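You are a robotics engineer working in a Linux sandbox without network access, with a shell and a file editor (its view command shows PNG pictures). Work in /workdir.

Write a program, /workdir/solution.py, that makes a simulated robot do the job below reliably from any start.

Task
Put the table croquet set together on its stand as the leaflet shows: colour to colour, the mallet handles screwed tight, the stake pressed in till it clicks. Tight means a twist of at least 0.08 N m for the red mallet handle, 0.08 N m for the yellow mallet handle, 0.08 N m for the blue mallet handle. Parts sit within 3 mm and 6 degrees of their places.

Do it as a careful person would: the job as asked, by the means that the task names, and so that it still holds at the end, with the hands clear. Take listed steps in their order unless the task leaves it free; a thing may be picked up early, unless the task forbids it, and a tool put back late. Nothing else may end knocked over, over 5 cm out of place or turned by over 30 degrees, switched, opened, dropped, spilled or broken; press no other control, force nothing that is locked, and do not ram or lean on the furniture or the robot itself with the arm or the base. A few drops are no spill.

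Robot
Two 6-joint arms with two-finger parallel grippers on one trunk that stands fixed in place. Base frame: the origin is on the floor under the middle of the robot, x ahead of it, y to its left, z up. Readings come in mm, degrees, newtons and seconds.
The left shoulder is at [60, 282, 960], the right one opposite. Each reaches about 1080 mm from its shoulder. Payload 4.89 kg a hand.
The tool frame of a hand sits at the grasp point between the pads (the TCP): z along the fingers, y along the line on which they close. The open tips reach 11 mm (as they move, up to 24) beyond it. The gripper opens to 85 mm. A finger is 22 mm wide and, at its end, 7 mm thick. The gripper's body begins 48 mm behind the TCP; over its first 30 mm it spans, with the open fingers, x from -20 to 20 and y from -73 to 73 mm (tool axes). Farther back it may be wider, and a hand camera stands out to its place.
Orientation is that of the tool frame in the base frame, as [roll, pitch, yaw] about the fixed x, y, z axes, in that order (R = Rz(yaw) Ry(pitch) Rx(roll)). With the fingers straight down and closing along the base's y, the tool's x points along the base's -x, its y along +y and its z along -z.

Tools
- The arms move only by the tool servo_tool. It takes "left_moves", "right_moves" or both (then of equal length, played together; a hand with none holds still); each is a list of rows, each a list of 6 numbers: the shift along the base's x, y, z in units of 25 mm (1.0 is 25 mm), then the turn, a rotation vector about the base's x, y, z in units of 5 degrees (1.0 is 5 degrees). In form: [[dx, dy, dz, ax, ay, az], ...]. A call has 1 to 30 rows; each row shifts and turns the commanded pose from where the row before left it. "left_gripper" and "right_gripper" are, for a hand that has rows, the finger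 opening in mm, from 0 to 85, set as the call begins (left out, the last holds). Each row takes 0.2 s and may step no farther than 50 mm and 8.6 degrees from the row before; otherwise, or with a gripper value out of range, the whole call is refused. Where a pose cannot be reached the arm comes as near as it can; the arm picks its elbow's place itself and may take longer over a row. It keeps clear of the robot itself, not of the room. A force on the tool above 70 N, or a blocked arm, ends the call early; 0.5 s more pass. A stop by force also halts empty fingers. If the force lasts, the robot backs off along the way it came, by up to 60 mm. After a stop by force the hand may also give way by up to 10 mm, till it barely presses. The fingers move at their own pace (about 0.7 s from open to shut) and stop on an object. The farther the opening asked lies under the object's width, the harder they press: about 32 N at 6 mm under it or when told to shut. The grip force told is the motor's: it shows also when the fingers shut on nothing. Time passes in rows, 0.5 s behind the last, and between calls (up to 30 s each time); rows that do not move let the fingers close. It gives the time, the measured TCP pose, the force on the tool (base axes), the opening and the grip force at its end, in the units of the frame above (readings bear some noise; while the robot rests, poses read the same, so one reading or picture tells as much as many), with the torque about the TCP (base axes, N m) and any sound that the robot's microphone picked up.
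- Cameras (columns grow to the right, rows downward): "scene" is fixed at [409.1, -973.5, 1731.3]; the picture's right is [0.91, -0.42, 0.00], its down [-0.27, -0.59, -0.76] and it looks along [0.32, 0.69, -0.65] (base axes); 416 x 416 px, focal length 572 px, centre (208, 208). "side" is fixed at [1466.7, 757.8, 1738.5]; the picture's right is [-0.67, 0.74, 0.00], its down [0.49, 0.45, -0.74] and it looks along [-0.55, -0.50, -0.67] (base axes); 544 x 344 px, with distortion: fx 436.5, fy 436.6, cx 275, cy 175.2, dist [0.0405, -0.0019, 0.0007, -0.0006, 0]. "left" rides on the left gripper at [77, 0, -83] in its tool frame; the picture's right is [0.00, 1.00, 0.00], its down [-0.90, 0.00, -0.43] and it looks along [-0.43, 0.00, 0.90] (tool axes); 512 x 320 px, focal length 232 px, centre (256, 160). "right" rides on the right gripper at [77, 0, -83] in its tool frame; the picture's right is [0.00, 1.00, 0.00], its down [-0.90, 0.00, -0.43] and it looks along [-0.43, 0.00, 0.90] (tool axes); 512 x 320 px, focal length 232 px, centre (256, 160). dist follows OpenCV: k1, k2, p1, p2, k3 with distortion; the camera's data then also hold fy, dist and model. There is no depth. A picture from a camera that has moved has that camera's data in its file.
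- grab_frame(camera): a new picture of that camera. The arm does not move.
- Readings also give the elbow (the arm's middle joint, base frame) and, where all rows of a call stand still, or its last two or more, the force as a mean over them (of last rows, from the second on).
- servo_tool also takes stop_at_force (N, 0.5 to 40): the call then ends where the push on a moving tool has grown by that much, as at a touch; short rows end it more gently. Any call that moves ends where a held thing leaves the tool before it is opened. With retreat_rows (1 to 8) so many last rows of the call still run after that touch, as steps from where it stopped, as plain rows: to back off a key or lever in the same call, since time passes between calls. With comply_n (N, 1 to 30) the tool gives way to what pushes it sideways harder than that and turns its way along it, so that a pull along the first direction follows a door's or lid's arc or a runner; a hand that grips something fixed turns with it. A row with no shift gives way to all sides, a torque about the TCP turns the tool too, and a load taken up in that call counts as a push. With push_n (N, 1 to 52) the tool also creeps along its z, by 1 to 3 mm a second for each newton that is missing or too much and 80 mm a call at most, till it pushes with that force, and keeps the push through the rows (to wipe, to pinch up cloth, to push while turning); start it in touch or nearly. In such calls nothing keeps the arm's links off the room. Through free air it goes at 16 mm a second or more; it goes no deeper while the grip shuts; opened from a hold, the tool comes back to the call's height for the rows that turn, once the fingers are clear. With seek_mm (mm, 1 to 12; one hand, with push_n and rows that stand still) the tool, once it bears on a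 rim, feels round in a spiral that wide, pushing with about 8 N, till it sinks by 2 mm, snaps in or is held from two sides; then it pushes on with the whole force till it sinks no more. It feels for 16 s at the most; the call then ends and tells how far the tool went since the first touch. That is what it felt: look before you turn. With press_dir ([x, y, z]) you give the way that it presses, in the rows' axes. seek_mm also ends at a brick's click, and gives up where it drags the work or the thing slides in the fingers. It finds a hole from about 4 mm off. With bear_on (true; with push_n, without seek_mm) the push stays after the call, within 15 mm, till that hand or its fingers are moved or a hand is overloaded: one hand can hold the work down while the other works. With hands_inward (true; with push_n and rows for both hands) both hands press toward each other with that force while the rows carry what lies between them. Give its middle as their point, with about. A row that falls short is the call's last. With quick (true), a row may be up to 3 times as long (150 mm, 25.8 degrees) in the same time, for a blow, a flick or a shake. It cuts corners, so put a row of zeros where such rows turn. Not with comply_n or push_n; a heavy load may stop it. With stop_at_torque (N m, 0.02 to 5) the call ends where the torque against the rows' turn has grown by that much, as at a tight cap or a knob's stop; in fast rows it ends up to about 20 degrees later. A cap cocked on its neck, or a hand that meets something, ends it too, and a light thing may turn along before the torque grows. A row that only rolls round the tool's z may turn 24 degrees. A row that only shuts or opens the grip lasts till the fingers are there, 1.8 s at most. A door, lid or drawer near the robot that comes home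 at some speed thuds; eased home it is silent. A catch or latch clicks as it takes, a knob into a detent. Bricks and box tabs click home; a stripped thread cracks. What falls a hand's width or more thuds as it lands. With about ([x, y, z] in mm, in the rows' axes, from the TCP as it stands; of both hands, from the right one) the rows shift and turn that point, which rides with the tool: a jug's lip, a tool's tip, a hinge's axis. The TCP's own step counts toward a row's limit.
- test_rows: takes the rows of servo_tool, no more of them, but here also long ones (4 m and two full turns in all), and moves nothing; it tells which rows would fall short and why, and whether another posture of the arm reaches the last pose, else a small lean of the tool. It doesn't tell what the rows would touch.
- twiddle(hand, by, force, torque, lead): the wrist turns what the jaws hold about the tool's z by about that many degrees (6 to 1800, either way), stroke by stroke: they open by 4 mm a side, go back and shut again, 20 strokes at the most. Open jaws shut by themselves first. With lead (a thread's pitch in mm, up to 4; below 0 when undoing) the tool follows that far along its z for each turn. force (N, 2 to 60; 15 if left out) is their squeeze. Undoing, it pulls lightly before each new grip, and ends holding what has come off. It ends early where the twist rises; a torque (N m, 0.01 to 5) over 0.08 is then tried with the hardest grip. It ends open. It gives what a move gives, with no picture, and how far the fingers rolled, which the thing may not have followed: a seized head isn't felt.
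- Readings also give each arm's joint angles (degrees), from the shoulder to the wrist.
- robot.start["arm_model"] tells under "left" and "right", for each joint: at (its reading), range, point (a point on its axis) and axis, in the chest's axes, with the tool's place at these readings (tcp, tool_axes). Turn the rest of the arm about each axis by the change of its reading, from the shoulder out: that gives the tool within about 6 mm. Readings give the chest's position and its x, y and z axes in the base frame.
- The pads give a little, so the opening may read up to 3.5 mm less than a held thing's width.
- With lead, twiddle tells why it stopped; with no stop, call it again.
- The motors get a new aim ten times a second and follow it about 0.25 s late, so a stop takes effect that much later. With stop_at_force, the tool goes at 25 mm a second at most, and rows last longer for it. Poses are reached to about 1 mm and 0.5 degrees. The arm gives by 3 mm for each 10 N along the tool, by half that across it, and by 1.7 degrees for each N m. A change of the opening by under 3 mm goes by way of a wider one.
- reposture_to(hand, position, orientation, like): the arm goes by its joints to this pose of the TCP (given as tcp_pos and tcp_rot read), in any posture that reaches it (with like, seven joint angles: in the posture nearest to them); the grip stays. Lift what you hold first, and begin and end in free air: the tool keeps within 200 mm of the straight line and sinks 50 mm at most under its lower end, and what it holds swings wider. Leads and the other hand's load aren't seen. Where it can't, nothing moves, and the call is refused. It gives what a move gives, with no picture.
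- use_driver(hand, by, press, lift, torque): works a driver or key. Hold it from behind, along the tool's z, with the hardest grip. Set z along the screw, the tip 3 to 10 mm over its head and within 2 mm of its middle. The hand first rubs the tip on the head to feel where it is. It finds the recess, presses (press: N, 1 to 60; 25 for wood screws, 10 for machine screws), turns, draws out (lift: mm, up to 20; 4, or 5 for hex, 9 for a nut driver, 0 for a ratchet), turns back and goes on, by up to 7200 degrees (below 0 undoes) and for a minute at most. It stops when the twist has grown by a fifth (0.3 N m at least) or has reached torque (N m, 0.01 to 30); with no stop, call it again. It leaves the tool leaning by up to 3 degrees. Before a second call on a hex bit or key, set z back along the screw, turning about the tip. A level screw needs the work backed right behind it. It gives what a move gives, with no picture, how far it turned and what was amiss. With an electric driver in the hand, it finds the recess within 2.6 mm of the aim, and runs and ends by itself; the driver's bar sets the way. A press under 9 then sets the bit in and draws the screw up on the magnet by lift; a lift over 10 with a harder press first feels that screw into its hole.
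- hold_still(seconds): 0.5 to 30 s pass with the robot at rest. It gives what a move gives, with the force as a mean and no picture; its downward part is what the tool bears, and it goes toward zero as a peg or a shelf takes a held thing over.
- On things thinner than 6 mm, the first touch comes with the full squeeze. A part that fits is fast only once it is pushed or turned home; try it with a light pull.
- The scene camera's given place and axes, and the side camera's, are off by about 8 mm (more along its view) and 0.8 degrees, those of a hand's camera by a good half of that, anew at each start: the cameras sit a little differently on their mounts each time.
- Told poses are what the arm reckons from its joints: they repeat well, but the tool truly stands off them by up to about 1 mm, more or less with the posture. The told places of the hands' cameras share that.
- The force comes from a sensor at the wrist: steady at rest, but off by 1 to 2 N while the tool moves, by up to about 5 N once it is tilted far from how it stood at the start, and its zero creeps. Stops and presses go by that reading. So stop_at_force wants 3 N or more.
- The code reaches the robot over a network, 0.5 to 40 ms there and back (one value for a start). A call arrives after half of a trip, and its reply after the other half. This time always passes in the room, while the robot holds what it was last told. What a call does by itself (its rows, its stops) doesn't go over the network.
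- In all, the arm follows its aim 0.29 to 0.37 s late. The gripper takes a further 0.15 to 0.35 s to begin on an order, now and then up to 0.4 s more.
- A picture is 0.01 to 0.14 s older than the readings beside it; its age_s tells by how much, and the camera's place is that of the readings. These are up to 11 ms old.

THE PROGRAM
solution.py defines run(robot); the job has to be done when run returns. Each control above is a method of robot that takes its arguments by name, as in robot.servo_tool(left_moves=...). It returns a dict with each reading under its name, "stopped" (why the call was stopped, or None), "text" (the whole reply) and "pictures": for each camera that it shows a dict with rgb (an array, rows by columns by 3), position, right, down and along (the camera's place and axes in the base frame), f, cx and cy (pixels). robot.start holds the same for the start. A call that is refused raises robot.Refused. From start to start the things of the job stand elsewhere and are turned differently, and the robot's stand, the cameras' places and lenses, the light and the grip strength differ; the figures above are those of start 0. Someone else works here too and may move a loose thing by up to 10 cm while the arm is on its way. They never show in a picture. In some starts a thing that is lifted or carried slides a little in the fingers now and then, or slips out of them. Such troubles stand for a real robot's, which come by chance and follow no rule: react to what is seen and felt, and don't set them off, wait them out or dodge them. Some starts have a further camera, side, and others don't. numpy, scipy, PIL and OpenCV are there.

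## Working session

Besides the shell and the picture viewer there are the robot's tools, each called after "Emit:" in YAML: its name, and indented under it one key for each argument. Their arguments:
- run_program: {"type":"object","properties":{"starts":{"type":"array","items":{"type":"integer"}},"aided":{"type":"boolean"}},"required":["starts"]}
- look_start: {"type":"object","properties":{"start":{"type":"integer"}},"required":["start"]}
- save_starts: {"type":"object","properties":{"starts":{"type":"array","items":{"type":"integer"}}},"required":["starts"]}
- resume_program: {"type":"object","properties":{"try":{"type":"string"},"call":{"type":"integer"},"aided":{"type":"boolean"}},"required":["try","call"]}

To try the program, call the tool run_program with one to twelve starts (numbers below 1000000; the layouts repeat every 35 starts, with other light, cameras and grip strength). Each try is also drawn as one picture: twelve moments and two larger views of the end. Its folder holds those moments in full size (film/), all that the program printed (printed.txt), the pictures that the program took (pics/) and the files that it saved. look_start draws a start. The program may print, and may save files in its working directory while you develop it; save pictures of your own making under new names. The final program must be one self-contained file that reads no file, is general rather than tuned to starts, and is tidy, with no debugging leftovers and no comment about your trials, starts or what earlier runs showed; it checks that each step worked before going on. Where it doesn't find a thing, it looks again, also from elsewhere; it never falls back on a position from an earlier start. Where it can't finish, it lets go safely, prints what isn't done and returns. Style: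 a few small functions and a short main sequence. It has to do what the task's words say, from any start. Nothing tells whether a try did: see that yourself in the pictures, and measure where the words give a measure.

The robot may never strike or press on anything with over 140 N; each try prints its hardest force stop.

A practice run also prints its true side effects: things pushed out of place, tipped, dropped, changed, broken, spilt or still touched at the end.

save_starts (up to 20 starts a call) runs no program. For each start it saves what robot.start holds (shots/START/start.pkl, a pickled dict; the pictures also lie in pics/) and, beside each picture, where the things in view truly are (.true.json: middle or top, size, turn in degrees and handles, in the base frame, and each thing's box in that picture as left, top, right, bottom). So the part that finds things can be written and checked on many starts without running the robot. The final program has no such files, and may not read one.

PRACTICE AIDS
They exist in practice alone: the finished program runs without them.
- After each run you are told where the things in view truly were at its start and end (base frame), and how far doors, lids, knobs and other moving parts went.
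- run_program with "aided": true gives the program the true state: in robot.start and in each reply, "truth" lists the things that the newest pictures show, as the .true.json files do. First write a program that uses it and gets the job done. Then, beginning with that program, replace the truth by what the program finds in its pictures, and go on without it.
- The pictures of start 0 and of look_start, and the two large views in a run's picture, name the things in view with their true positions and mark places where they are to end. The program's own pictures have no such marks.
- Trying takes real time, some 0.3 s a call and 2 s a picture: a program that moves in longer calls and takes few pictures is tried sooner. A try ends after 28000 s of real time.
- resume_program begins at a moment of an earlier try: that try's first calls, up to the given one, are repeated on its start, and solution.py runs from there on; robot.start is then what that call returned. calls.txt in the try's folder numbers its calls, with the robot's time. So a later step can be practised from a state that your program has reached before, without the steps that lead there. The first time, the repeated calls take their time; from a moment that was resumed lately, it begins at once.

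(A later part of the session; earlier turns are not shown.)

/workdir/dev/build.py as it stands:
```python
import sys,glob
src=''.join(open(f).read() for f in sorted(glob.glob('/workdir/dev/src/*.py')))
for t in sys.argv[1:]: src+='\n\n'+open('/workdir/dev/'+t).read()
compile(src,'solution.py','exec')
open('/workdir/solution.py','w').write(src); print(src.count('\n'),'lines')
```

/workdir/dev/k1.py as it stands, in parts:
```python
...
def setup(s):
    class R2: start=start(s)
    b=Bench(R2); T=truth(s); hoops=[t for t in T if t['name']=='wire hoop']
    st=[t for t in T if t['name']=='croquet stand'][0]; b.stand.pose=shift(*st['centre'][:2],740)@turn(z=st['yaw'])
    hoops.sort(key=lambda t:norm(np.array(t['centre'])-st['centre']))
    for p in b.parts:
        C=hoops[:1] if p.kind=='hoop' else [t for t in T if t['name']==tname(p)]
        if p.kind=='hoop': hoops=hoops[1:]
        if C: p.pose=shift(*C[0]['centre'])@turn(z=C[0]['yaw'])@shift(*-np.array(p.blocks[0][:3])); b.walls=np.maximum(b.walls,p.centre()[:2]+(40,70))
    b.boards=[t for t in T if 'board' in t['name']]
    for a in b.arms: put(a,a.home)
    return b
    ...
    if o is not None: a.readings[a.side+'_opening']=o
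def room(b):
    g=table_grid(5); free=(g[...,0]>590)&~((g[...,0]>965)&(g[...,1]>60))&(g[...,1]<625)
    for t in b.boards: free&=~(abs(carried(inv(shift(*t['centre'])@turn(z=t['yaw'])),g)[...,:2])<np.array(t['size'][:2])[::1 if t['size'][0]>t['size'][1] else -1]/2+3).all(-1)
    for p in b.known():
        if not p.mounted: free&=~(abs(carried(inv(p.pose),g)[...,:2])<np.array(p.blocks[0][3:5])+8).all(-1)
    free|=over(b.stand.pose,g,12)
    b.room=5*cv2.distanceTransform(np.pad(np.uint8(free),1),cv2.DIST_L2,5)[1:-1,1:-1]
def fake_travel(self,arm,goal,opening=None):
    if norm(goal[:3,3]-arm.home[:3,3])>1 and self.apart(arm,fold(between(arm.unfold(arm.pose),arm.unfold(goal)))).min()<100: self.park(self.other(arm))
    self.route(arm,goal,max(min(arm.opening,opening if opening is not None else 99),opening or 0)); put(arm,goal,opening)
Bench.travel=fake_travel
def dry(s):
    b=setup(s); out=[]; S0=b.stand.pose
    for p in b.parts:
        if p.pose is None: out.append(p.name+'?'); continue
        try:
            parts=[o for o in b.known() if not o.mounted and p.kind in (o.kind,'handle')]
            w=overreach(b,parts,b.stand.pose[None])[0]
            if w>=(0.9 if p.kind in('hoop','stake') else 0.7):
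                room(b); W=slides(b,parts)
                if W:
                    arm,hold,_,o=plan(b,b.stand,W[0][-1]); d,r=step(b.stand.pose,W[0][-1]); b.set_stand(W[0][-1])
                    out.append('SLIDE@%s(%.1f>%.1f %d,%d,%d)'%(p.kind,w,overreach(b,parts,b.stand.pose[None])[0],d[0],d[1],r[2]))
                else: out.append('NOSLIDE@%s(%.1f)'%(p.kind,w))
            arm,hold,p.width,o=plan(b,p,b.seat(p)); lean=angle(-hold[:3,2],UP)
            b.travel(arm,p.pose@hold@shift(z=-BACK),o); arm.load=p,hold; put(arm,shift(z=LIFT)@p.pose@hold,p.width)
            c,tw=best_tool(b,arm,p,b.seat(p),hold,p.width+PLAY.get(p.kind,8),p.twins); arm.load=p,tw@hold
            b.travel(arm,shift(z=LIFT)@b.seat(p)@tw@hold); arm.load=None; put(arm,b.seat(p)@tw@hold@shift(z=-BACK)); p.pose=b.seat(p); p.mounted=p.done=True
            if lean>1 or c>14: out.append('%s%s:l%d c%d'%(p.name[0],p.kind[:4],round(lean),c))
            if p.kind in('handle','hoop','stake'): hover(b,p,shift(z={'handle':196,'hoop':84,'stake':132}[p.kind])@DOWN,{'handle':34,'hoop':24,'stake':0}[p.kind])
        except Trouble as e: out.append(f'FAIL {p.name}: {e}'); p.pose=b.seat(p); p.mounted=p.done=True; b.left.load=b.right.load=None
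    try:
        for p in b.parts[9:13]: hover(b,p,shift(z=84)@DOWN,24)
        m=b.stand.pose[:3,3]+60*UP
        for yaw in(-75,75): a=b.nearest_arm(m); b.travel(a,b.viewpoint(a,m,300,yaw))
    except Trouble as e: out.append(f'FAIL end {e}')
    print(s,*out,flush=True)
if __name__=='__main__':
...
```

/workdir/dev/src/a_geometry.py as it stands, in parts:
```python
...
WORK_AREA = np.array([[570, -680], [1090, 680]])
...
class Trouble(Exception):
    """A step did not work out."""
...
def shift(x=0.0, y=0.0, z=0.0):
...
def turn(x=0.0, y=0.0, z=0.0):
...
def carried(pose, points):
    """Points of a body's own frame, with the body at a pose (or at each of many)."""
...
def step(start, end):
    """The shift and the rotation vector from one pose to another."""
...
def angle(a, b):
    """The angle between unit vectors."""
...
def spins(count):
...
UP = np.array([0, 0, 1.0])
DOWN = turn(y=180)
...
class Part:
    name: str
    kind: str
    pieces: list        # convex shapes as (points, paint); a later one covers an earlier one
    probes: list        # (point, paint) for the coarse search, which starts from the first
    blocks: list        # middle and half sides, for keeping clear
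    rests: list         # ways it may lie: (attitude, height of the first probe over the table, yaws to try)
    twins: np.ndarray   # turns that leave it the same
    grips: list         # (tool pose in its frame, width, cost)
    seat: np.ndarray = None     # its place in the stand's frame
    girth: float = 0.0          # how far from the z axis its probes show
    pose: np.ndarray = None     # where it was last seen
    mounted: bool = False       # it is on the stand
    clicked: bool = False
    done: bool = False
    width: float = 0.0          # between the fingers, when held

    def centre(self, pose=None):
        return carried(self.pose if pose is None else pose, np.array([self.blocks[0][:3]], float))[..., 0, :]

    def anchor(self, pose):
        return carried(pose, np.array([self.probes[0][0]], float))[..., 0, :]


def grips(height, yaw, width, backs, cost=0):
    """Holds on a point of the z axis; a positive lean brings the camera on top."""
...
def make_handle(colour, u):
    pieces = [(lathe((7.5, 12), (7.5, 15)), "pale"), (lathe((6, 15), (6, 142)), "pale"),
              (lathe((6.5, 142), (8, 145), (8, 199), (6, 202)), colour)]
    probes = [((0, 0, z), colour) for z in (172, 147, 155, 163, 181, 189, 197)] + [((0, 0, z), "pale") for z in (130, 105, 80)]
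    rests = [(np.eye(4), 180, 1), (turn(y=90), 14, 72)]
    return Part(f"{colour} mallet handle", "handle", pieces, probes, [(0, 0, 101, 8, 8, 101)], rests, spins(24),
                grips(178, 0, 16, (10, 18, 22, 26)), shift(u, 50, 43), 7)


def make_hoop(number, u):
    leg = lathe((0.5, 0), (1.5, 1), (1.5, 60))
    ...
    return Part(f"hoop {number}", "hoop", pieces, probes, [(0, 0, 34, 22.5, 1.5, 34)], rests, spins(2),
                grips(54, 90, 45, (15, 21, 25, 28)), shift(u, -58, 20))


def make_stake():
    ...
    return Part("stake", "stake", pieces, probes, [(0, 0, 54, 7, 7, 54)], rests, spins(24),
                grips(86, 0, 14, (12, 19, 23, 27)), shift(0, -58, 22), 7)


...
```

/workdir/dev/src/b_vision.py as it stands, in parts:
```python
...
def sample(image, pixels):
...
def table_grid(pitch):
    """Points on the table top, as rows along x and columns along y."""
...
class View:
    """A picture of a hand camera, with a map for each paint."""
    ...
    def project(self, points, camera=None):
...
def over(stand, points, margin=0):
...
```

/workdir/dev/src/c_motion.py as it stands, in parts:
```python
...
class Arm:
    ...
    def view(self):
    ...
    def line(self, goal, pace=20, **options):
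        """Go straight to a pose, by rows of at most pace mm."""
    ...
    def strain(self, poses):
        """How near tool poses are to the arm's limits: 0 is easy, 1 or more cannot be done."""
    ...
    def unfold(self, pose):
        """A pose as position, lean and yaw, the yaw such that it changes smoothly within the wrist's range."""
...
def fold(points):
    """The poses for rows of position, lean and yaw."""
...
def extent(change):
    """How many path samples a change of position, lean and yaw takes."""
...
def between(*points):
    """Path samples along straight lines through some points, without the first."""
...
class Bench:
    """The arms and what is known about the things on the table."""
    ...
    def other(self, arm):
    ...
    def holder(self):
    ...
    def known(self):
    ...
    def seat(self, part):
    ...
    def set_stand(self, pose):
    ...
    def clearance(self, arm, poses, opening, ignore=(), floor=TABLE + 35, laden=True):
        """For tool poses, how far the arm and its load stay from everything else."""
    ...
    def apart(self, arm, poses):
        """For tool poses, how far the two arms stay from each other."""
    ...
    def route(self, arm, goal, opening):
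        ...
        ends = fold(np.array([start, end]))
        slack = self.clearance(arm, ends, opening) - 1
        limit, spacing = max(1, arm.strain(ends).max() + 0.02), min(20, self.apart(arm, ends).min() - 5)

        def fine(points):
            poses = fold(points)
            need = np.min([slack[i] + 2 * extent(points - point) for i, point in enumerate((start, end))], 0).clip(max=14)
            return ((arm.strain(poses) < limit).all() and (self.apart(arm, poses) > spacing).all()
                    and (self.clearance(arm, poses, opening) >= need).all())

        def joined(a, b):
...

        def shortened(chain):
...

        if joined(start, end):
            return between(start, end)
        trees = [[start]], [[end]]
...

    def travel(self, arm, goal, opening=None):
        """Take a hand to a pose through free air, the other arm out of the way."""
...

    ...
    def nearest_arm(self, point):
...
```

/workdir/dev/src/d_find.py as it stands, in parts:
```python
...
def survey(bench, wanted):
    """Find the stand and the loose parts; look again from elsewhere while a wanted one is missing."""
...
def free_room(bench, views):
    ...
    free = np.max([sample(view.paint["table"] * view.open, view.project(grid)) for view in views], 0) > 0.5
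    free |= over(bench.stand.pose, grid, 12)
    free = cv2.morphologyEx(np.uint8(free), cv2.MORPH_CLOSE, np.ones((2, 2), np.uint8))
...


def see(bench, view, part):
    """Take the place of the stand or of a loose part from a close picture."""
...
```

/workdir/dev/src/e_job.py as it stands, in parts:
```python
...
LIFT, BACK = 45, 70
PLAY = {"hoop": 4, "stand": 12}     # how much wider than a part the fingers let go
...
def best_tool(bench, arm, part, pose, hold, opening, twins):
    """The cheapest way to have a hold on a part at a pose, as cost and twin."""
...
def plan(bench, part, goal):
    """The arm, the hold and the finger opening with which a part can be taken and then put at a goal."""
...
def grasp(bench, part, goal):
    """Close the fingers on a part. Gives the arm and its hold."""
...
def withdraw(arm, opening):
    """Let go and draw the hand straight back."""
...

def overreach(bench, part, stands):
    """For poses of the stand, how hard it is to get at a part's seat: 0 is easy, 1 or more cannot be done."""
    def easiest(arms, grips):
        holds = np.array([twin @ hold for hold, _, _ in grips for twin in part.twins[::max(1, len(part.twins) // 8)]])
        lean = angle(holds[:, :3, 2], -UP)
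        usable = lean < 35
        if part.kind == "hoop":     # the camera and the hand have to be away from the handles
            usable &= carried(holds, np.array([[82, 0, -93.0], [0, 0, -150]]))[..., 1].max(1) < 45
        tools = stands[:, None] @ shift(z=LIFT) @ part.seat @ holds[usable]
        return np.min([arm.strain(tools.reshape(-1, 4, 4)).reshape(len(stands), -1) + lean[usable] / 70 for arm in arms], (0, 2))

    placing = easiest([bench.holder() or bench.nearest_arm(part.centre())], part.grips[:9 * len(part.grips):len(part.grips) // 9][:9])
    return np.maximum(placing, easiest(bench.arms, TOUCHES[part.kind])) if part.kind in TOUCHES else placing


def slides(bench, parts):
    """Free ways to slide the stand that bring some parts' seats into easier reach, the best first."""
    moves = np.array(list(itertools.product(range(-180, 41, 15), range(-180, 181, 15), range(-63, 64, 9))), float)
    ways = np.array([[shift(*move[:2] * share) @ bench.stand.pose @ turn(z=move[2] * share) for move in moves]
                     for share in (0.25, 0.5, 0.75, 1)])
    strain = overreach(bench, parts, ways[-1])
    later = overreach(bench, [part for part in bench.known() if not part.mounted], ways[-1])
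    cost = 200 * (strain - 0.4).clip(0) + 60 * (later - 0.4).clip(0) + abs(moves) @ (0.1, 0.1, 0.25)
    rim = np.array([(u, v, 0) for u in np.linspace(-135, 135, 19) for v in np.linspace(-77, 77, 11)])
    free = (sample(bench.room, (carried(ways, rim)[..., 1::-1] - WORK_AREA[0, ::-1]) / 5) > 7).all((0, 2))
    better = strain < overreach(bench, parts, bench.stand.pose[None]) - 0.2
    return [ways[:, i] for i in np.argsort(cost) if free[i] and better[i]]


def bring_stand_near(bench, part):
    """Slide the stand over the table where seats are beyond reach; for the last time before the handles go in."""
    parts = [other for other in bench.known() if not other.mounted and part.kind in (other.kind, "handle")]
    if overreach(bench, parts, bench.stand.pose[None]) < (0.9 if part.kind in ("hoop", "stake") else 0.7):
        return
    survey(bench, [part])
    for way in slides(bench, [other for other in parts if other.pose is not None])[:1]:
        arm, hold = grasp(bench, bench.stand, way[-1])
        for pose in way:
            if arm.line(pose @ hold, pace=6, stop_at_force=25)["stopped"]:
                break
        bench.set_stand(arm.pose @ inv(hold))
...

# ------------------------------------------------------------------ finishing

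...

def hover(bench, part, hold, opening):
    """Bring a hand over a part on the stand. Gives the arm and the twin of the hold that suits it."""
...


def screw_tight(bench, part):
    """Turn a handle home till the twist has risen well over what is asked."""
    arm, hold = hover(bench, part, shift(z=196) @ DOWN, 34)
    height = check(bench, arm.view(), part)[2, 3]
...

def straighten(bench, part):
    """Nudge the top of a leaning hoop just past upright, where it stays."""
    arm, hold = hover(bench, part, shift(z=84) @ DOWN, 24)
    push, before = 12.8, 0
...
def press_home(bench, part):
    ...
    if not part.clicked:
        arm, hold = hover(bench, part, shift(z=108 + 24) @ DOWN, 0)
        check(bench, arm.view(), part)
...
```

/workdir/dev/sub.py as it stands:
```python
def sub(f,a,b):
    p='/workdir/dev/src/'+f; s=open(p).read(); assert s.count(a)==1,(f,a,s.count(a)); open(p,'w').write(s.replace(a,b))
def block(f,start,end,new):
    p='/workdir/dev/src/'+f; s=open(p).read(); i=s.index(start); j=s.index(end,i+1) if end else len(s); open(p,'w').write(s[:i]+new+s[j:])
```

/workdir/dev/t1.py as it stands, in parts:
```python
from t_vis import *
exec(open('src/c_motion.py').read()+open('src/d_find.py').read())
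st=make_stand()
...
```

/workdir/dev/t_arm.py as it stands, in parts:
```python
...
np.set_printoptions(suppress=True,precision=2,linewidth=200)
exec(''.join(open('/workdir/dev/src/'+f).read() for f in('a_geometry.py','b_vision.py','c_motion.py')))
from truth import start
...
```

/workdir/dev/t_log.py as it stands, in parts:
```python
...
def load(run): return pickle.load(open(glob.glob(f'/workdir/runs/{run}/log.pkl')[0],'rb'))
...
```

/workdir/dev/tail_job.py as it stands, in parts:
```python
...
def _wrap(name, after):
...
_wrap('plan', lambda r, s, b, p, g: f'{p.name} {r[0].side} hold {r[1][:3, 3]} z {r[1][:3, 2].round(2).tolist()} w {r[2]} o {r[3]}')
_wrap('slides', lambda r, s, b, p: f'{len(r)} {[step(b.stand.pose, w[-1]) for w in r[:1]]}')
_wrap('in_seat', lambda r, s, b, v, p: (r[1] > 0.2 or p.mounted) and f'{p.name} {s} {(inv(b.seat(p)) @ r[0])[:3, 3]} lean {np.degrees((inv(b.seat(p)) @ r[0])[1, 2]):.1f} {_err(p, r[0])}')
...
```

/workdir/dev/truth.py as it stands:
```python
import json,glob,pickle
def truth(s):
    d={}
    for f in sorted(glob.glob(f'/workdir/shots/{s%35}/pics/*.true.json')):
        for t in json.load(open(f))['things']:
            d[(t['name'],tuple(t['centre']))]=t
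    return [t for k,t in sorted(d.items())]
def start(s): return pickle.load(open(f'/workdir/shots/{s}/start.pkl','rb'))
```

```bash
cd /workdir/dev; python3 - <<'EOF'
from sub import *
sub('a_geometry.py','''    girth: float = 0.0          # how far from the z axis its probes show
''','''    girth: float = 0.0          # how far from the z axis its probes show
    touches: list = None        # like grips, for the work on it once it is in its seat
''')
sub('a_geometry.py','shift(u, 50, 43), 7)','shift(u, 50, 43), 7, [(shift(z=196) @ DOWN, 34, 0)])')
sub('a_geometry.py','shift(u, -58, 20))','shift(u, -58, 20), 0, grips(66.5, 0, 24, (17.5,)))')
sub('a_geometry.py','shift(0, -58, 22), 7)','shift(0, -58, 22), 7, grips(108, 0, 0, (24,)))')
block('e_job.py','def overreach(','# ------------------------------------------------------------------ finishing','''def overreach(bench, part, stands):
    """For poses of the stand, how hard it is to get at a part's seat: 0 is easy, 1 or more can hardly be done."""
    def easiest(arms, grips):
        twins = spins(min(len(part.twins), 8))
        holds = np.array([twin @ hold for hold, _, cost in grips if cost <= 2 for twin in twins])
        if part.kind in ("hoop", "stake"):      # the camera and the wrist have to stay away from the handles
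            holds = holds[carried(holds, np.array([[82, 0, -93.0], [0, 0, -150]]))[..., 1].max(1) < 60]
        tools = (stands[:, None] @ shift(z=LIFT) @ part.seat @ holds).reshape(-1, 4, 4)
        return np.min([(arm.strain(tools) + angle(tools[:, :3, 2], -UP) / 60).reshape(len(stands), -1) for arm in arms], (0, 2))

    placing = easiest([bench.holder() or bench.nearest_arm(part.centre())], part.grips)
    return np.maximum(placing, easiest(bench.arms, part.touches)) if part.touches else placing


def best_slide(bench, parts):
    """Poses along a free way over the table that brings some parts' seats into easier reach; none if there is no such way."""
    moves = np.array(list(itertools.product(range(-180, 41, 15), range(-180, 181, 15), range(-63, 64, 9))), float)
    ways = np.array([[shift(*move[:2] * share) @ bench.stand.pose @ turn(z=move[2] * share) for share in (0.25, 0.5, 0.75, 1)]
                     for move in moves])
    rim = np.array([(u, v, 0) for u in np.linspace(-135, 135, 19) for v in np.linspace(-77, 77, 11)])
    free = (sample(bench.room, (carried(ways, rim)[..., 1::-1] - WORK_AREA[0, ::-1]) / 5) > 7).all((1, 2))
    ends = np.array([bench.stand.pose, *ways[free, -1]])
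    hard = {part: overreach(bench, part, ends).clip(0.4) for part in bench.known() if not part.mounted}
    cost = 200 * np.max([hard[part] for part in parts if part in hard], 0) + 60 * np.max(list(hard.values()), 0)
    best = np.argmin(cost + np.r_[-15, abs(moves[free]) @ (0.1, 0.1, 0.25)])
    return ways[free][best - 1] if best else []


def bring_stand_near(bench, part):
    """Slide the stand over the table where seats are beyond reach; for the last time before the handles go in."""
    parts = [other for other in bench.known() if not other.mounted and part.kind in (other.kind, "handle")]
    if max(overreach(bench, other, bench.stand.pose[None])[0] for other in parts) < 0.8:
        return
    survey(bench, [part])
    way = best_slide(bench, parts)
    if len(way):
        arm, hold = grasp(bench, bench.stand, way[-1])
        for pose in way:
            if arm.line(pose @ hold, pace=6, stop_at_force=25)["stopped"]:
                break
        bench.set_stand(arm.pose @ inv(hold))
        withdraw(arm, bench.stand.width + PLAY["stand"])
        see(bench, arm.view(), bench.stand)


''')
block('e_job.py','def hover(','def screw_tight(','''def hover(bench, part):
    """Bring a hand over a part on the stand, to work on it. Gives the arm and its pose in the seat's frame."""
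    options = []
    for arm, (hold, opening, cost) in itertools.product(bench.arms, part.touches):
        effort, twin = best_tool(bench, arm, part, bench.seat(part), hold, opening, part.twins)
        options.append((effort + cost + 5 * (norm(arm.pose[:3, 3] - part.centre()) > 250), arm, twin @ hold, opening))
    cost, arm, hold, opening = min(options, key=lambda option: option[0])
    if not np.isfinite(cost):
        raise Trouble("no hand can get at it")
    bench.travel(arm, bench.seat(part) @ hold @ shift(z=-BACK), opening)
    return arm, hold


''')
sub('e_job.py','hover(bench, part, shift(z=196) @ DOWN, 34)','hover(bench, part)')
sub('e_job.py','hover(bench, part, shift(z=84) @ DOWN, 24)','hover(bench, part)')
sub('e_job.py','hover(bench, part, shift(z=108 + 24) @ DOWN, 0)','hover(bench, part)')
s=open('tail_job.py').read()
s=s.replace("""_wrap('slides', lambda r, s, b, p: f'{len(r)} {[step(b.stand.pose, w[-1]) for w in r[:1]]}')""","""_wrap('best_slide', lambda r, s, b, p: f'{len(r) and step(b.stand.pose, r[-1])}')""")
open('tail_job.py','w').write(s)
s=open('k1.py').read()
i=s.index('def room(b)'); j=s.index('def fake_travel')
s=s[:i]+'''def room(b):
    g=table_grid(5)
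    if not hasattr(b,'free0'):
        P=start(b.s)['pictures']; V=[]
        for k,pic in P.items():
            if k=='side': continue
            V.append(View(pic,b.tools[k] if k in b.tools else shift(0,0,3000),85,np.eye(4)))
        b.free0=np.max([sample(v.paint['table']*v.open,v.project(g)) for v in V],0)>0.5
        b.free0|=over(b.stand.pose,g,25)
        b.free0|=(abs(g[...,1]-b.stand.pose[1,3])<260)&(g[...,0]<950)&(g[...,0]>595)&~b.wood(V,g)
        for p in b.parts[:6]:
            if p.pose is not None and p.centre()[2]<757: b.free0|=norm(g[...,:2]-p.centre()[:2],axis=-1)<55
        b.free0&=(g[...,0]>590)
        for t in b.boards: b.free0&=~(abs(carried(inv(shift(*t['centre'])@turn(z=t['yaw'])),g)[...,:2])<np.array(sorted(t['size'][:2])[::-1])/2+3).all(-1)
    free=b.free0.copy()
    for p in b.known():
        if not p.mounted: free&=~(abs(carried(inv(p.pose),g)[...,:2])<np.array(p.blocks[0][3:5])+8).all(-1)
    free|=over(b.stand.pose,g,12)
    free=cv2.morphologyEx(np.uint8(free),cv2.MORPH_CLOSE,np.ones((3,3),np.uint8))
    b.room=5*cv2.distanceTransform(np.pad(np.uint8(free),1),cv2.DIST_L2,5)[1:-1,1:-1]
Bench.wood=lambda self,V,g: np.max([sample(v.paint['wood']*v.open,v.project(g+(0,0,6))) for v in V],0)>0.5
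'''+s[j:]
s=s.replace("b=Bench(R2); T","b=Bench(R2); b.s=s; b.tools={a.side:a.pose for a in b.arms}; T")
i=s.index("            w=overreach("); j=s.index("            arm,hold,p.width")
s=s[:i]+'''            W_=lambda:max(overreach(b,o,b.stand.pose[None])[0] for o in parts); w=W_()
            if w>=0.8:
                room(b); W=best_slide(b,parts)
                if len(W):
                    arm,hold,_,o=plan(b,b.stand,W[-1]); d,r=step(b.stand.pose,W[-1]); b.set_stand(W[-1])
                    out.append('SLIDE@%s(%.1f>%.1f %d,%d,%d)'%(p.kind,w,W_(),d[0],d[1],r[2]))
                else: out.append('NOSLIDE@%s(%.1f)'%(p.kind,w))
'''+s[j:]
s=s.replace("hover(b,p,shift(z={'handle':196,'hoop':84,'stake':132}[p.kind])@DOWN,{'handle':34,'hoop':24,'stake':0}[p.kind])","hover(b,p)").replace("hover(b,p,shift(z=84)@DOWN,24)","hover(b,p)")
s=s.replace("if lean>1 or c>14:","if lean>31 or c>14:").replace("print(s,*out,flush=True)","print(s,*out,'T%d'%(time.process_time()-t0),flush=True)").replace("b=setup(s); out","t0=time.process_time(); b=setup(s); out")
open('k1.py','w').write(s)
EOF
python3 k2.py 7 13 23 34 18 14 0 9
```

```text
(no output)
```

View /tmp/a.png

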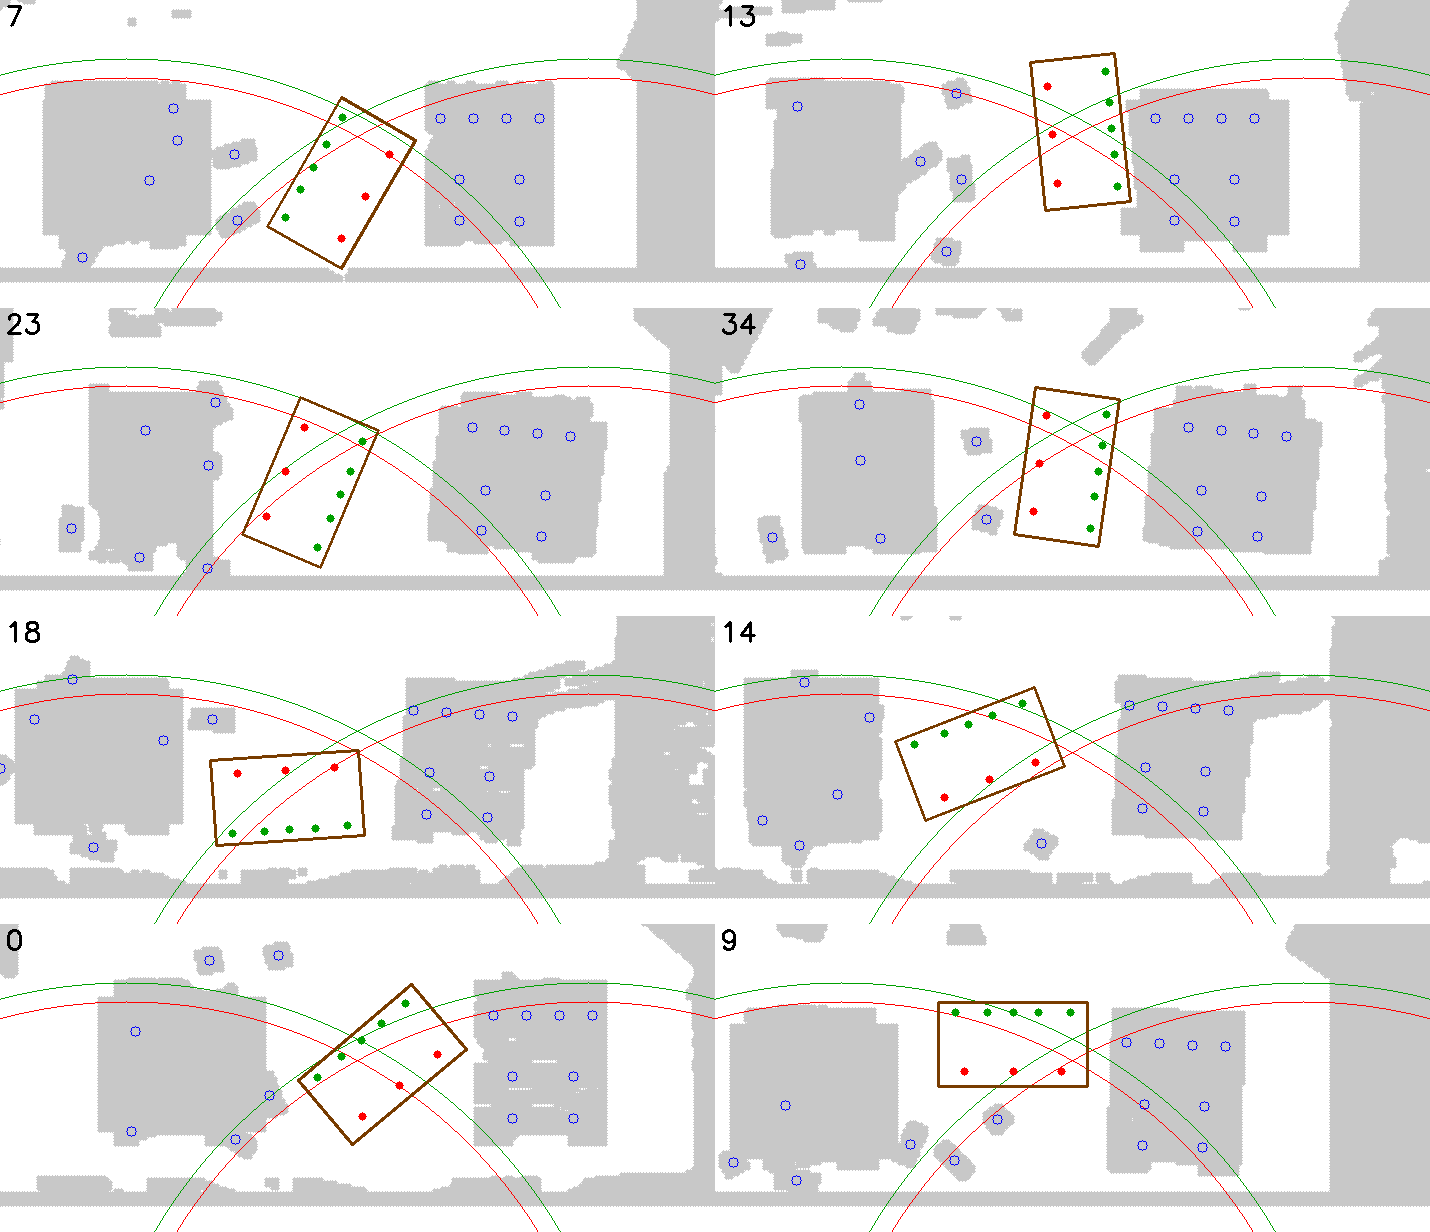

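```bash
cd /workdir/dev; python3 - <<'EOF'
from sub import *
sub('d_find.py','''    free |= over(bench.stand.pose, grid, 12)''','''    free = free & (grid[..., 0] < bench.walls[0]) | over(bench.stand.pose, grid, 12)''')
s=open('k1.py').read()
s=s.replace("b.free0&=(g[...,0]>590)","b.free0&=(g[...,0]>590)&(g[...,0]<b.walls[0])")
open('k1.py','w').write(s)
EOF
cat > kall.sh <<'EOF'
#!/bin/bash
export OMP_NUM_THREADS=1
python3 k1.py $(seq 0 2 34) > /tmp/k0.txt 2>&1 & python3 k1.py $(seq 1 2 34) > /tmp/k1.txt 2>&1; wait; sort -n /tmp/k0.txt /tmp/k1.txt
EOF
chmod +x kall.sh; time ./kall.sh
```

```text
0 SLIDE@ball(2.7>0.0 -75,0,-54) hhoop:l15 c17 T7
1 bhead:l15 c14 SLIDE@handle(1.0>0.2 -45,-15,-9) hhoop:l15 c16 T10
2 bhead:l30 c17 SLIDE@ball(0.8>0.0 -15,30,18) hhoop:l0 c14 T5
3 bhead:l15 c14 SLIDE@ball(2.3>0.4 -15,60,26) hhoop:l15 c18 T7
4 bhead:l0 c15 SLIDE@ball(1.5>0.0 -60,30,0) hhoop:l15 c15 T6
5 rhead:l30 c19 yhead:l15 c14 SLIDE@ball(2.2>0.4 -75,-15,54) SLIDE@handle(1.1>0.4 -75,-45,-54) hhoop:l15 c17 T12
6 T3
7 hhoop:l15 c14 hhoop:l0 c16 T96
8 SLIDE@ball(1.8>0.0 -105,-15,-18) hhoop:l15 c17 T9
9 SLIDE@handle(3.9>2.7 -30,-15,9) SLIDE@handle(2.7>0.5 -150,0,-9) hhoop:l15 c18 T15
10 SLIDE@handle(3.6>0.6 -45,-15,-26) hhoop:l30 c15 T6
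11 SLIDE@head(0.9>0.3 -75,0,0) SLIDE@handle(0.9>0.6 15,30,-26) hhoop:l15 c14 hhoop:l0 c14 T113
12 SLIDE@ball(1.4>0.1 15,45,36) hhoop:l0 c16 T8
13 bhead:l15 c21 SLIDE@ball(2.5>0.0 -90,60,-18) SLIDE@handle(0.9>0.5 0,0,18) hhoop:l15 c18 T7
14 SLIDE@handle(3.4>0.7 -120,-90,-18) hhoop:l15 c19 T9
15 SLIDE@ball(1.3>0.3 -60,-15,-9) T84
16 rhead:l30 c18 SLIDE@ball(1.4>0.0 -120,0,62) hhoop:l15 c18 T9
17 SLIDE@head(1.5>0.2 -120,-15,18) T8
18 yhead:l15 c14 T5
19 SLIDE@handle(0.9>0.4 -60,0,-9) hhoop:l15 c17 T9
20 SLIDE@ball(0.8>0.0 0,0,-45) hhoop:l15 c17 T10
21 SLIDE@ball(0.9>0.0 -105,-105,-62) hhoop:l0 c18 T9
22 SLIDE@head(1.0>0.5 -30,-30,9) bhead:l15 c20 SLIDE@ball(0.8>0.3 -15,0,-9) SLIDE@handle(0.9>0.3 -30,0,0) T10
23 SLIDE@handle(1.1>0.2 -45,-45,-62) T6
24 SLIDE@ball(1.2>0.0 -60,0,-18) T6
25 rhead:l30 c18 SLIDE@handle(1.1>0.3 -15,15,-18) T61
26 yhead:l30 c17 SLIDE@handle(1.4>0.4 0,-60,-9) T64
27 SLIDE@ball(1.1>0.0 -90,-75,-9) hhoop:l15 c18 T11
28 SLIDE@handle(1.5>0.4 -60,-45,0) T6
29 SLIDE@handle(1.2>0.3 -60,0,-8) hhoop:l15 c17 T7
30 bhead:l15 c15 SLIDE@handle(0.9>0.3 -45,0,0) T6
31 T7
32 SLIDE@ball(0.9>0.1 -75,-90,-18) hhoop:l15 c16 T9
33 SLIDE@ball(1.9>0.2 -45,0,-26) hhoop:l15 c17 T10
34 bhead:l0 c15 SLIDE@ball(1.3>0.0 -45,0,18) hhoop:l0 c17 T8
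real	8m12.780s
user	11m7.770s
sys	0m10.263s
```

```bash
cd /workdir/dev; cat > k3.py <<'EOF'
import k1
from k1 import *
import pickle
_r=Bench.route; cases=[]
def route(self,arm,goal,o):
    t=time.process_time(); st=copy.deepcopy((self.stand.pose,[p.pose for p in self.parts],dict((k,v) for k,v in arm.readings.items() if k!='pictures'),arm.side,arm.load and (arm.load[0].name,arm.load[1]),goal,o,self.walls))
    P=_r(self,arm,goal,o); t=time.process_time()-t
    if t>1.5:
        cases.append(st); ends=fold(np.array([arm.unfold(arm.pose),arm.unfold(goal)]))
        print('  T%.0f'%t,arm.side,arm.load and arm.load[0].name,arm.unfold(arm.pose).round(),arm.unfold(goal).round(),'slack',self.clearance(arm,ends,o),'strain',arm.strain(ends),'n',len(P),'zmax %.0f'%P[:,2].max(),'lean %.0f'%norm(P[:,3:5],axis=1).max(), 'xmin %.0f xmax %.0f'%(P[:,0].min(),P[:,0].max()))
    return P
Bench.route=route
for s in map(int,sys.argv[2:]): dry(s)
pickle.dump(cases,open(sys.argv[1],'wb'))
EOF
export OMP_NUM_THREADS=1; python3 k3.py /tmp/c1.pkl 7 25 > /tmp/k0.txt & python3 k3.py /tmp/c2.pkl 11 26 >/tmp/k1.txt; wait; sed 's/  */ /g' /tmp/k0.txt /tmp/k1.txt
```

```text
 T17 right hoop 1 [ 758. -185. 861. 0. 15. 0.] [ 865. 23. 873. 13. -7. -120.] slack [59.5 25.9] strain [0. 0.] n 58 zmax 1010 lean 21 xmin 760 xmax 911
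 T2 right None [ 856. 8. 896. 13. -7. -120.] [ 660. -460. 1090. 0. -0. 0.] slack [ 17.9 278.1] strain [0. 0.] n 74 zmax 1090 lean 15 xmin 660 xmax 861
 T21 right hoop 2 [ 674. -185. 867. 0. -15. 0.] [814. 51. 879. 13. -7. 60.] slack [65. 6.] strain [0. 0.] n 61 zmax 1022 lean 15 xmin 676 xmax 850
 T13 right hoop 3 [ 754. -295. 862. 0. -0. 0.] [735. 103. 874. 0. -0. 60.] slack [69.6 13.5] strain [0. 0.] n 49 zmax 940 lean 6 xmin 735 xmax 764
 T9 right hoop 4 [ 678. -295. 872. 0. -0. 0.] [ 685. 132. 884. -0. 0. -120.] slack [72. 13.] strain [0. 0.4] n 74 zmax 942 lean 3 xmin 636 xmax 714
 T10 right None [685. 132. 914. -0. 0. -30.] [ 865. -330. 917. 0. -0. 0.] slack [40.4 40.6] strain [0. 0.] n 49 zmax 958 lean 3 xmin 692 xmax 865
 T10 right stake [ 865. -330. 892. 0. -0. 0.] [776. 79. 905. 0. -0. 30.] slack [76. 17.5] strain [0. 0.4] n 44 zmax 976 lean 5 xmin 752 xmax 860
 T2 right None [752. 79. 961. -0. -15. 0.] [ 660. -460. 1090. 0. -0. 0.] slack [ 37.2 398.3] strain [0. 0.] n 52 zmax 1090 lean 13 xmin 660 xmax 756
7 hhoop:l15 c14 hhoop:l0 c16 T91
 T14 right hoop 1 [ 758. -235. 861. 0. 15. -0.] [850. 15. 873. 15. -2. -96.] slack [63.9 25.9] strain [0. 0.] n 50 zmax 980 lean 16 xmin 759 xmax 850
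 T3 right None [828. 21. 911. -2. -15. -6.] [ 679. -235. 897. 0. -0. 0.] slack [42.1 64.2] strain [0. 0.] n 34 zmax 980 lean 13 xmin 679 xmax 821
 T14 right hoop 2 [ 679. -235. 872. 0. -0. 0.] [793. 25. 884. 0. -0. 84.] slack [65. 13.] strain [0. 0.] n 51 zmax 931 lean 5 xmin 687 xmax 793
 T11 right hoop 3 [ 753. -345. 862. 0. -0. 0.] [699. 35. 874. 0. -0. 84.] slack [68.7 13.5] strain [0. 0.] n 62 zmax 931 lean 3 xmin 683 xmax 748
 T19 right hoop 4 [ 678. -345. 872. 0. -0. 0.] [642. 41. 884. -0. 0. -96.] slack [72. 13.] strain [0. 0.] n 47 zmax 976 lean 10 xmin 562 xmax 675
 T2 right None [642. 41. 914. 0. -0. -6.] [ 865. -380. 917. 0. -0. 0.] slack [40.4 40.6] strain [0. 0.] n 45 zmax 975 lean 3 xmin 647 xmax 865
25 rhead:l30 c18 SLIDE@handle(1.1>0.3 -15,15,-18) T71
 T16 right hoop 1 [ 808. -235. 861. 0. 15. -0.] [ 888. 3. 873. 13. -7. -116.] slack [63.9 25.9] strain [0. 0.3] n 59 zmax 945 lean 15 xmin 810 xmax 907
 T7 right None [ 880. -14. 896. 13. -7. -116.] [ 660. -460. 1090. 0. -0. 0.] slack [ 17.9 267.8] strain [0.1 0. ] n 49 zmax 1090 lean 15 xmin 660 xmax 876
 T24 right hoop 2 [ 724. -235. 867. 0. -15. 0.] [835. 27. 879. 13. -7. 64.] slack [65. 6.] strain [0. 0.] n 49 zmax 1076 lean 15 xmin 727 xmax 835
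 T2 right None [817. 41. 911. -7. -13. -26.] [ 803. -345. 887. 0. -0. 0.] slack [38.3 54.5] strain [0. 0.] n 36 zmax 932 lean 13 xmin 759 xmax 816
 T17 right hoop 3 [ 803. -345. 862. 0. -0. 0.] [753. 73. 874. 0. -0. 64.] slack [68.7 13.5] strain [0. 0.] n 59 zmax 942 lean 9 xmin 753 xmax 835
 T5 right None [753. 73. 914. -0. -0. -26.] [ 728. -345. 897. 0. -0. 0.] slack [49.7 64.2] strain [0. 0.] n 45 zmax 1004 lean 3 xmin 728 xmax 797
 T29 right hoop 4 [ 728. -345. 872. 0. -0. 0.] [ 701. 98. 884. -0. 0. -116.] slack [72. 13.] strain [0. 0.2] n 64 zmax 974 lean 9 xmin 638 xmax 732
 T7 right None [701. 98. 914. -0. -0. -26.] [ 915. -380. 917. 0. -0. 0.] slack [40.4 40.6] strain [0. 0.] n 50 zmax 958 lean 6 xmin 710 xmax 915
 T8 right stake [ 915. -380. 892. 0. -0. 0.] [795. 52. 905. 0. -0. 19.] slack [71.5 17.5] strain [0. 0.4] n 48 zmax 965 lean 5 xmin 795 xmax 913
11 SLIDE@head(0.9>0.3 -75,0,0) SLIDE@handle(0.9>0.6 15,30,-26) hhoop:l15 c14 hhoop:l0 c14 T122
 T12 right hoop 1 [ 738. -184. 861. 0. 15. -1.] [854. 22. 873. 15. -2. -97.] slack [48.3 25.9] strain [0. 0.1] n 43 zmax 971 lean 16 xmin 741 xmax 854
 T23 right hoop 2 [ 659. -183. 872. 0. -0. -1.] [797. 33. 884. 0. -0. 83.] slack [55.7 13. ] strain [0. 0.1] n 52 zmax 950 lean 7 xmin 668 xmax 801
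 T12 right hoop 3 [ 732. -294. 862. 0. -0. -1.] [703. 44. 874. 0. -0. 83.] slack [68.7 13.5] strain [0. 0.] n 61 zmax 938 lean 4 xmin 691 xmax 730
 T8 right hoop 4 [ 657. -293. 872. 0. -0. -1.] [646. 51. 884. -0. 0. -97.] slack [72. 13.] strain [0. 0.] n 48 zmax 941 lean 8 xmin 582 xmax 653
26 yhead:l30 c17 SLIDE@handle(1.4>0.4 0,-60,-9) T66
```

```bash
cd /workdir/dev; python3 - <<'EOF'
from sub import *
block('c_motion.py','''        if joined(start, end):
''','    def travel(','''        def vias():
            for height, point in itertools.product(np.arange(max(start[2], end[2]) + 30, 1140, 30), (start, end)):
                yield np.r_[point[:2], height, point[3:]]
            for scale in np.geomspace(0.5, 2, 2000) * self.random.uniform(0.3, 1, 2000):
                point = start + (end - start) * self.random.uniform(-0.3, 1.3, 2).clip(0, 1).repeat(3)
                yield point + scale * self.random.normal((-40, 0, 120, 0, 0, 0), (70, 70, 60, 10, 10, 15))

        if joined(start, end):
            return between(start, end)
        trees = [[start]], [[end]]
        for via in (via for via in vias() if fine(via[None])):
            chains = [min(tree, key=lambda chain: extent(via - chain[-1])) + [via] for tree in trees]
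            reached = [joined(*chain[-2:]) for chain in chains]
            if all(reached):
                return between(*shortened(chains[0] + chains[1][-2::-1]))
            for tree, chain in itertools.compress(zip(trees, chains), reached):
                tree.append(chain)
        raise Trouble("there is no clear way for the arm")

''')
sub('c_motion.py','.clip(max=14)','.clip(max=18)')
EOF
export OMP_NUM_THREADS=1; python3 k3.py /tmp/c1.pkl 7 25 > /tmp/k0.txt & python3 k3.py /tmp/c2.pkl 11 26 >/tmp/k1.txt; wait; sed 's/  */ /g' /tmp/k0.txt /tmp/k1.txt
```

```text
 T9 right hoop 1 [ 758. -185. 861. 0. 15. 0.] [ 865. 23. 873. 13. -7. -120.] slack [59.5 25.9] strain [0. 0.] n 63 zmax 1055 lean 22 xmin 610 xmax 865
 T4 right hoop 2 [ 674. -185. 867. 0. -15. 0.] [814. 51. 879. 13. -7. 60.] slack [65. 6.] strain [0. 0.] n 62 zmax 1089 lean 15 xmin 674 xmax 814
 T12 right hoop 3 [ 754. -295. 862. 0. -0. 0.] [735. 103. 874. 0. -0. 60.] slack [69.6 13.5] strain [0. 0.] n 55 zmax 1082 lean 18 xmin 690 xmax 778
 T5 right hoop 4 [ 678. -295. 872. 0. -0. 0.] [ 685. 132. 884. -0. 0. -120.] slack [72. 13.] strain [0. 0.4] n 69 zmax 954 lean 4 xmin 551 xmax 685
 T3 right stake [ 865. -330. 892. 0. -0. 0.] [776. 79. 905. 0. -0. 30.] slack [76. 17.5] strain [0. 0.4] n 49 zmax 995 lean 8 xmin 736 xmax 858
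7 hhoop:l15 c14 hhoop:l0 c16 T40
 T2 right hoop 1 [ 758. -235. 861. 0. 15. -0.] [850. 15. 873. 15. -2. -96.] slack [63.9 25.9] strain [0. 0.] n 46 zmax 1020 lean 19 xmin 733 xmax 850
 T3 right hoop 2 [ 679. -235. 872. 0. -0. 0.] [793. 25. 884. 0. -0. 84.] slack [65. 13.] strain [0. 0.] n 51 zmax 990 lean 7 xmin 679 xmax 793
 T2 right hoop 3 [ 753. -345. 862. 0. -0. 0.] [699. 35. 874. 0. -0. 84.] slack [68.7 13.5] strain [0. 0.] n 70 zmax 1084 lean 3 xmin 699 xmax 753
 T3 right stake [ 865. -380. 892. 0. -0. 0.] [746. 30. 905. 0. -0. 24.] slack [76. 17.5] strain [0. 0.] n 53 zmax 961 lean 4 xmin 746 xmax 865
25 rhead:l30 c18 SLIDE@handle(1.1>0.3 -15,15,-18) T16
 T7 right hoop 1 [ 808. -235. 861. 0. 15. -0.] [ 888. 3. 873. 13. -7. -116.] slack [63.9 25.9] strain [0. 0.3] n 53 zmax 982 lean 20 xmin 811 xmax 903
 T3 right None [ 880. -14. 896. 13. -7. -116.] [ 660. -460. 1090. 0. -0. 0.] slack [ 17.9 267.8] strain [0.1 0. ] n 56 zmax 1159 lean 15 xmin 654 xmax 879
 T12 right hoop 2 [ 724. -235. 867. 0. -15. 0.] [835. 27. 879. 13. -7. 64.] slack [65. 6.] strain [0. 0.] n 58 zmax 1090 lean 27 xmin 670 xmax 835
 T5 right hoop 3 [ 803. -345. 862. 0. -0. 0.] [753. 73. 874. 0. -0. 64.] slack [68.7 13.5] strain [0. 0.] n 58 zmax 1034 lean 7 xmin 708 xmax 799
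 T10 right stake [ 915. -380. 892. 0. -0. 0.] [795. 52. 905. 0. -0. 19.] slack [71.5 17.5] strain [0. 0.4] n 55 zmax 985 lean 10 xmin 785 xmax 908
11 SLIDE@head(0.9>0.3 -75,0,0) SLIDE@handle(0.9>0.6 15,30,-26) hhoop:l15 c14 hhoop:l0 c14 T47
 T6 right hoop 1 [ 738. -184. 861. 0. 15. -1.] [854. 22. 873. 15. -2. -97.] slack [48.3 25.9] strain [0. 0.1] n 55 zmax 1036 lean 19 xmin 702 xmax 854
26 yhead:l30 c17 SLIDE@handle(1.4>0.4 0,-60,-9) T15
```

```bash
cd /workdir/dev; python3 - <<'EOF'
from sub import *
sub('c_motion.py','''            return ((arm.strain(poses) < limit).all() and (self.apart(arm, poses) > spacing).all()
                    and (self.clearance(arm, poses, opening) >= need).all())
''','''            return (points[:, 0].min() > edge and arm.strain(poses).max() < limit and self.apart(arm, poses).min() > spacing
                    and (self.clearance(arm, poses, opening) >= need).all())
''')
sub('c_motion.py','''self.apart(arm, ends).min() - 5)
''','''self.apart(arm, ends).min() - 5)
        edge = min(640, start[0] - 1, end[0] - 1)       # the way stays over the table
''')
EOF
python3 k1.py 7 34; python3 build.py tail_log.py tail_job.py
```

```text
7 hhoop:l15 c14 hhoop:l0 c16 T50
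34 bhead:l0 c15 SLIDE@ball(1.3>0.0 -45,0,18) hhoop:l0 c17 T6
1240 lines
```

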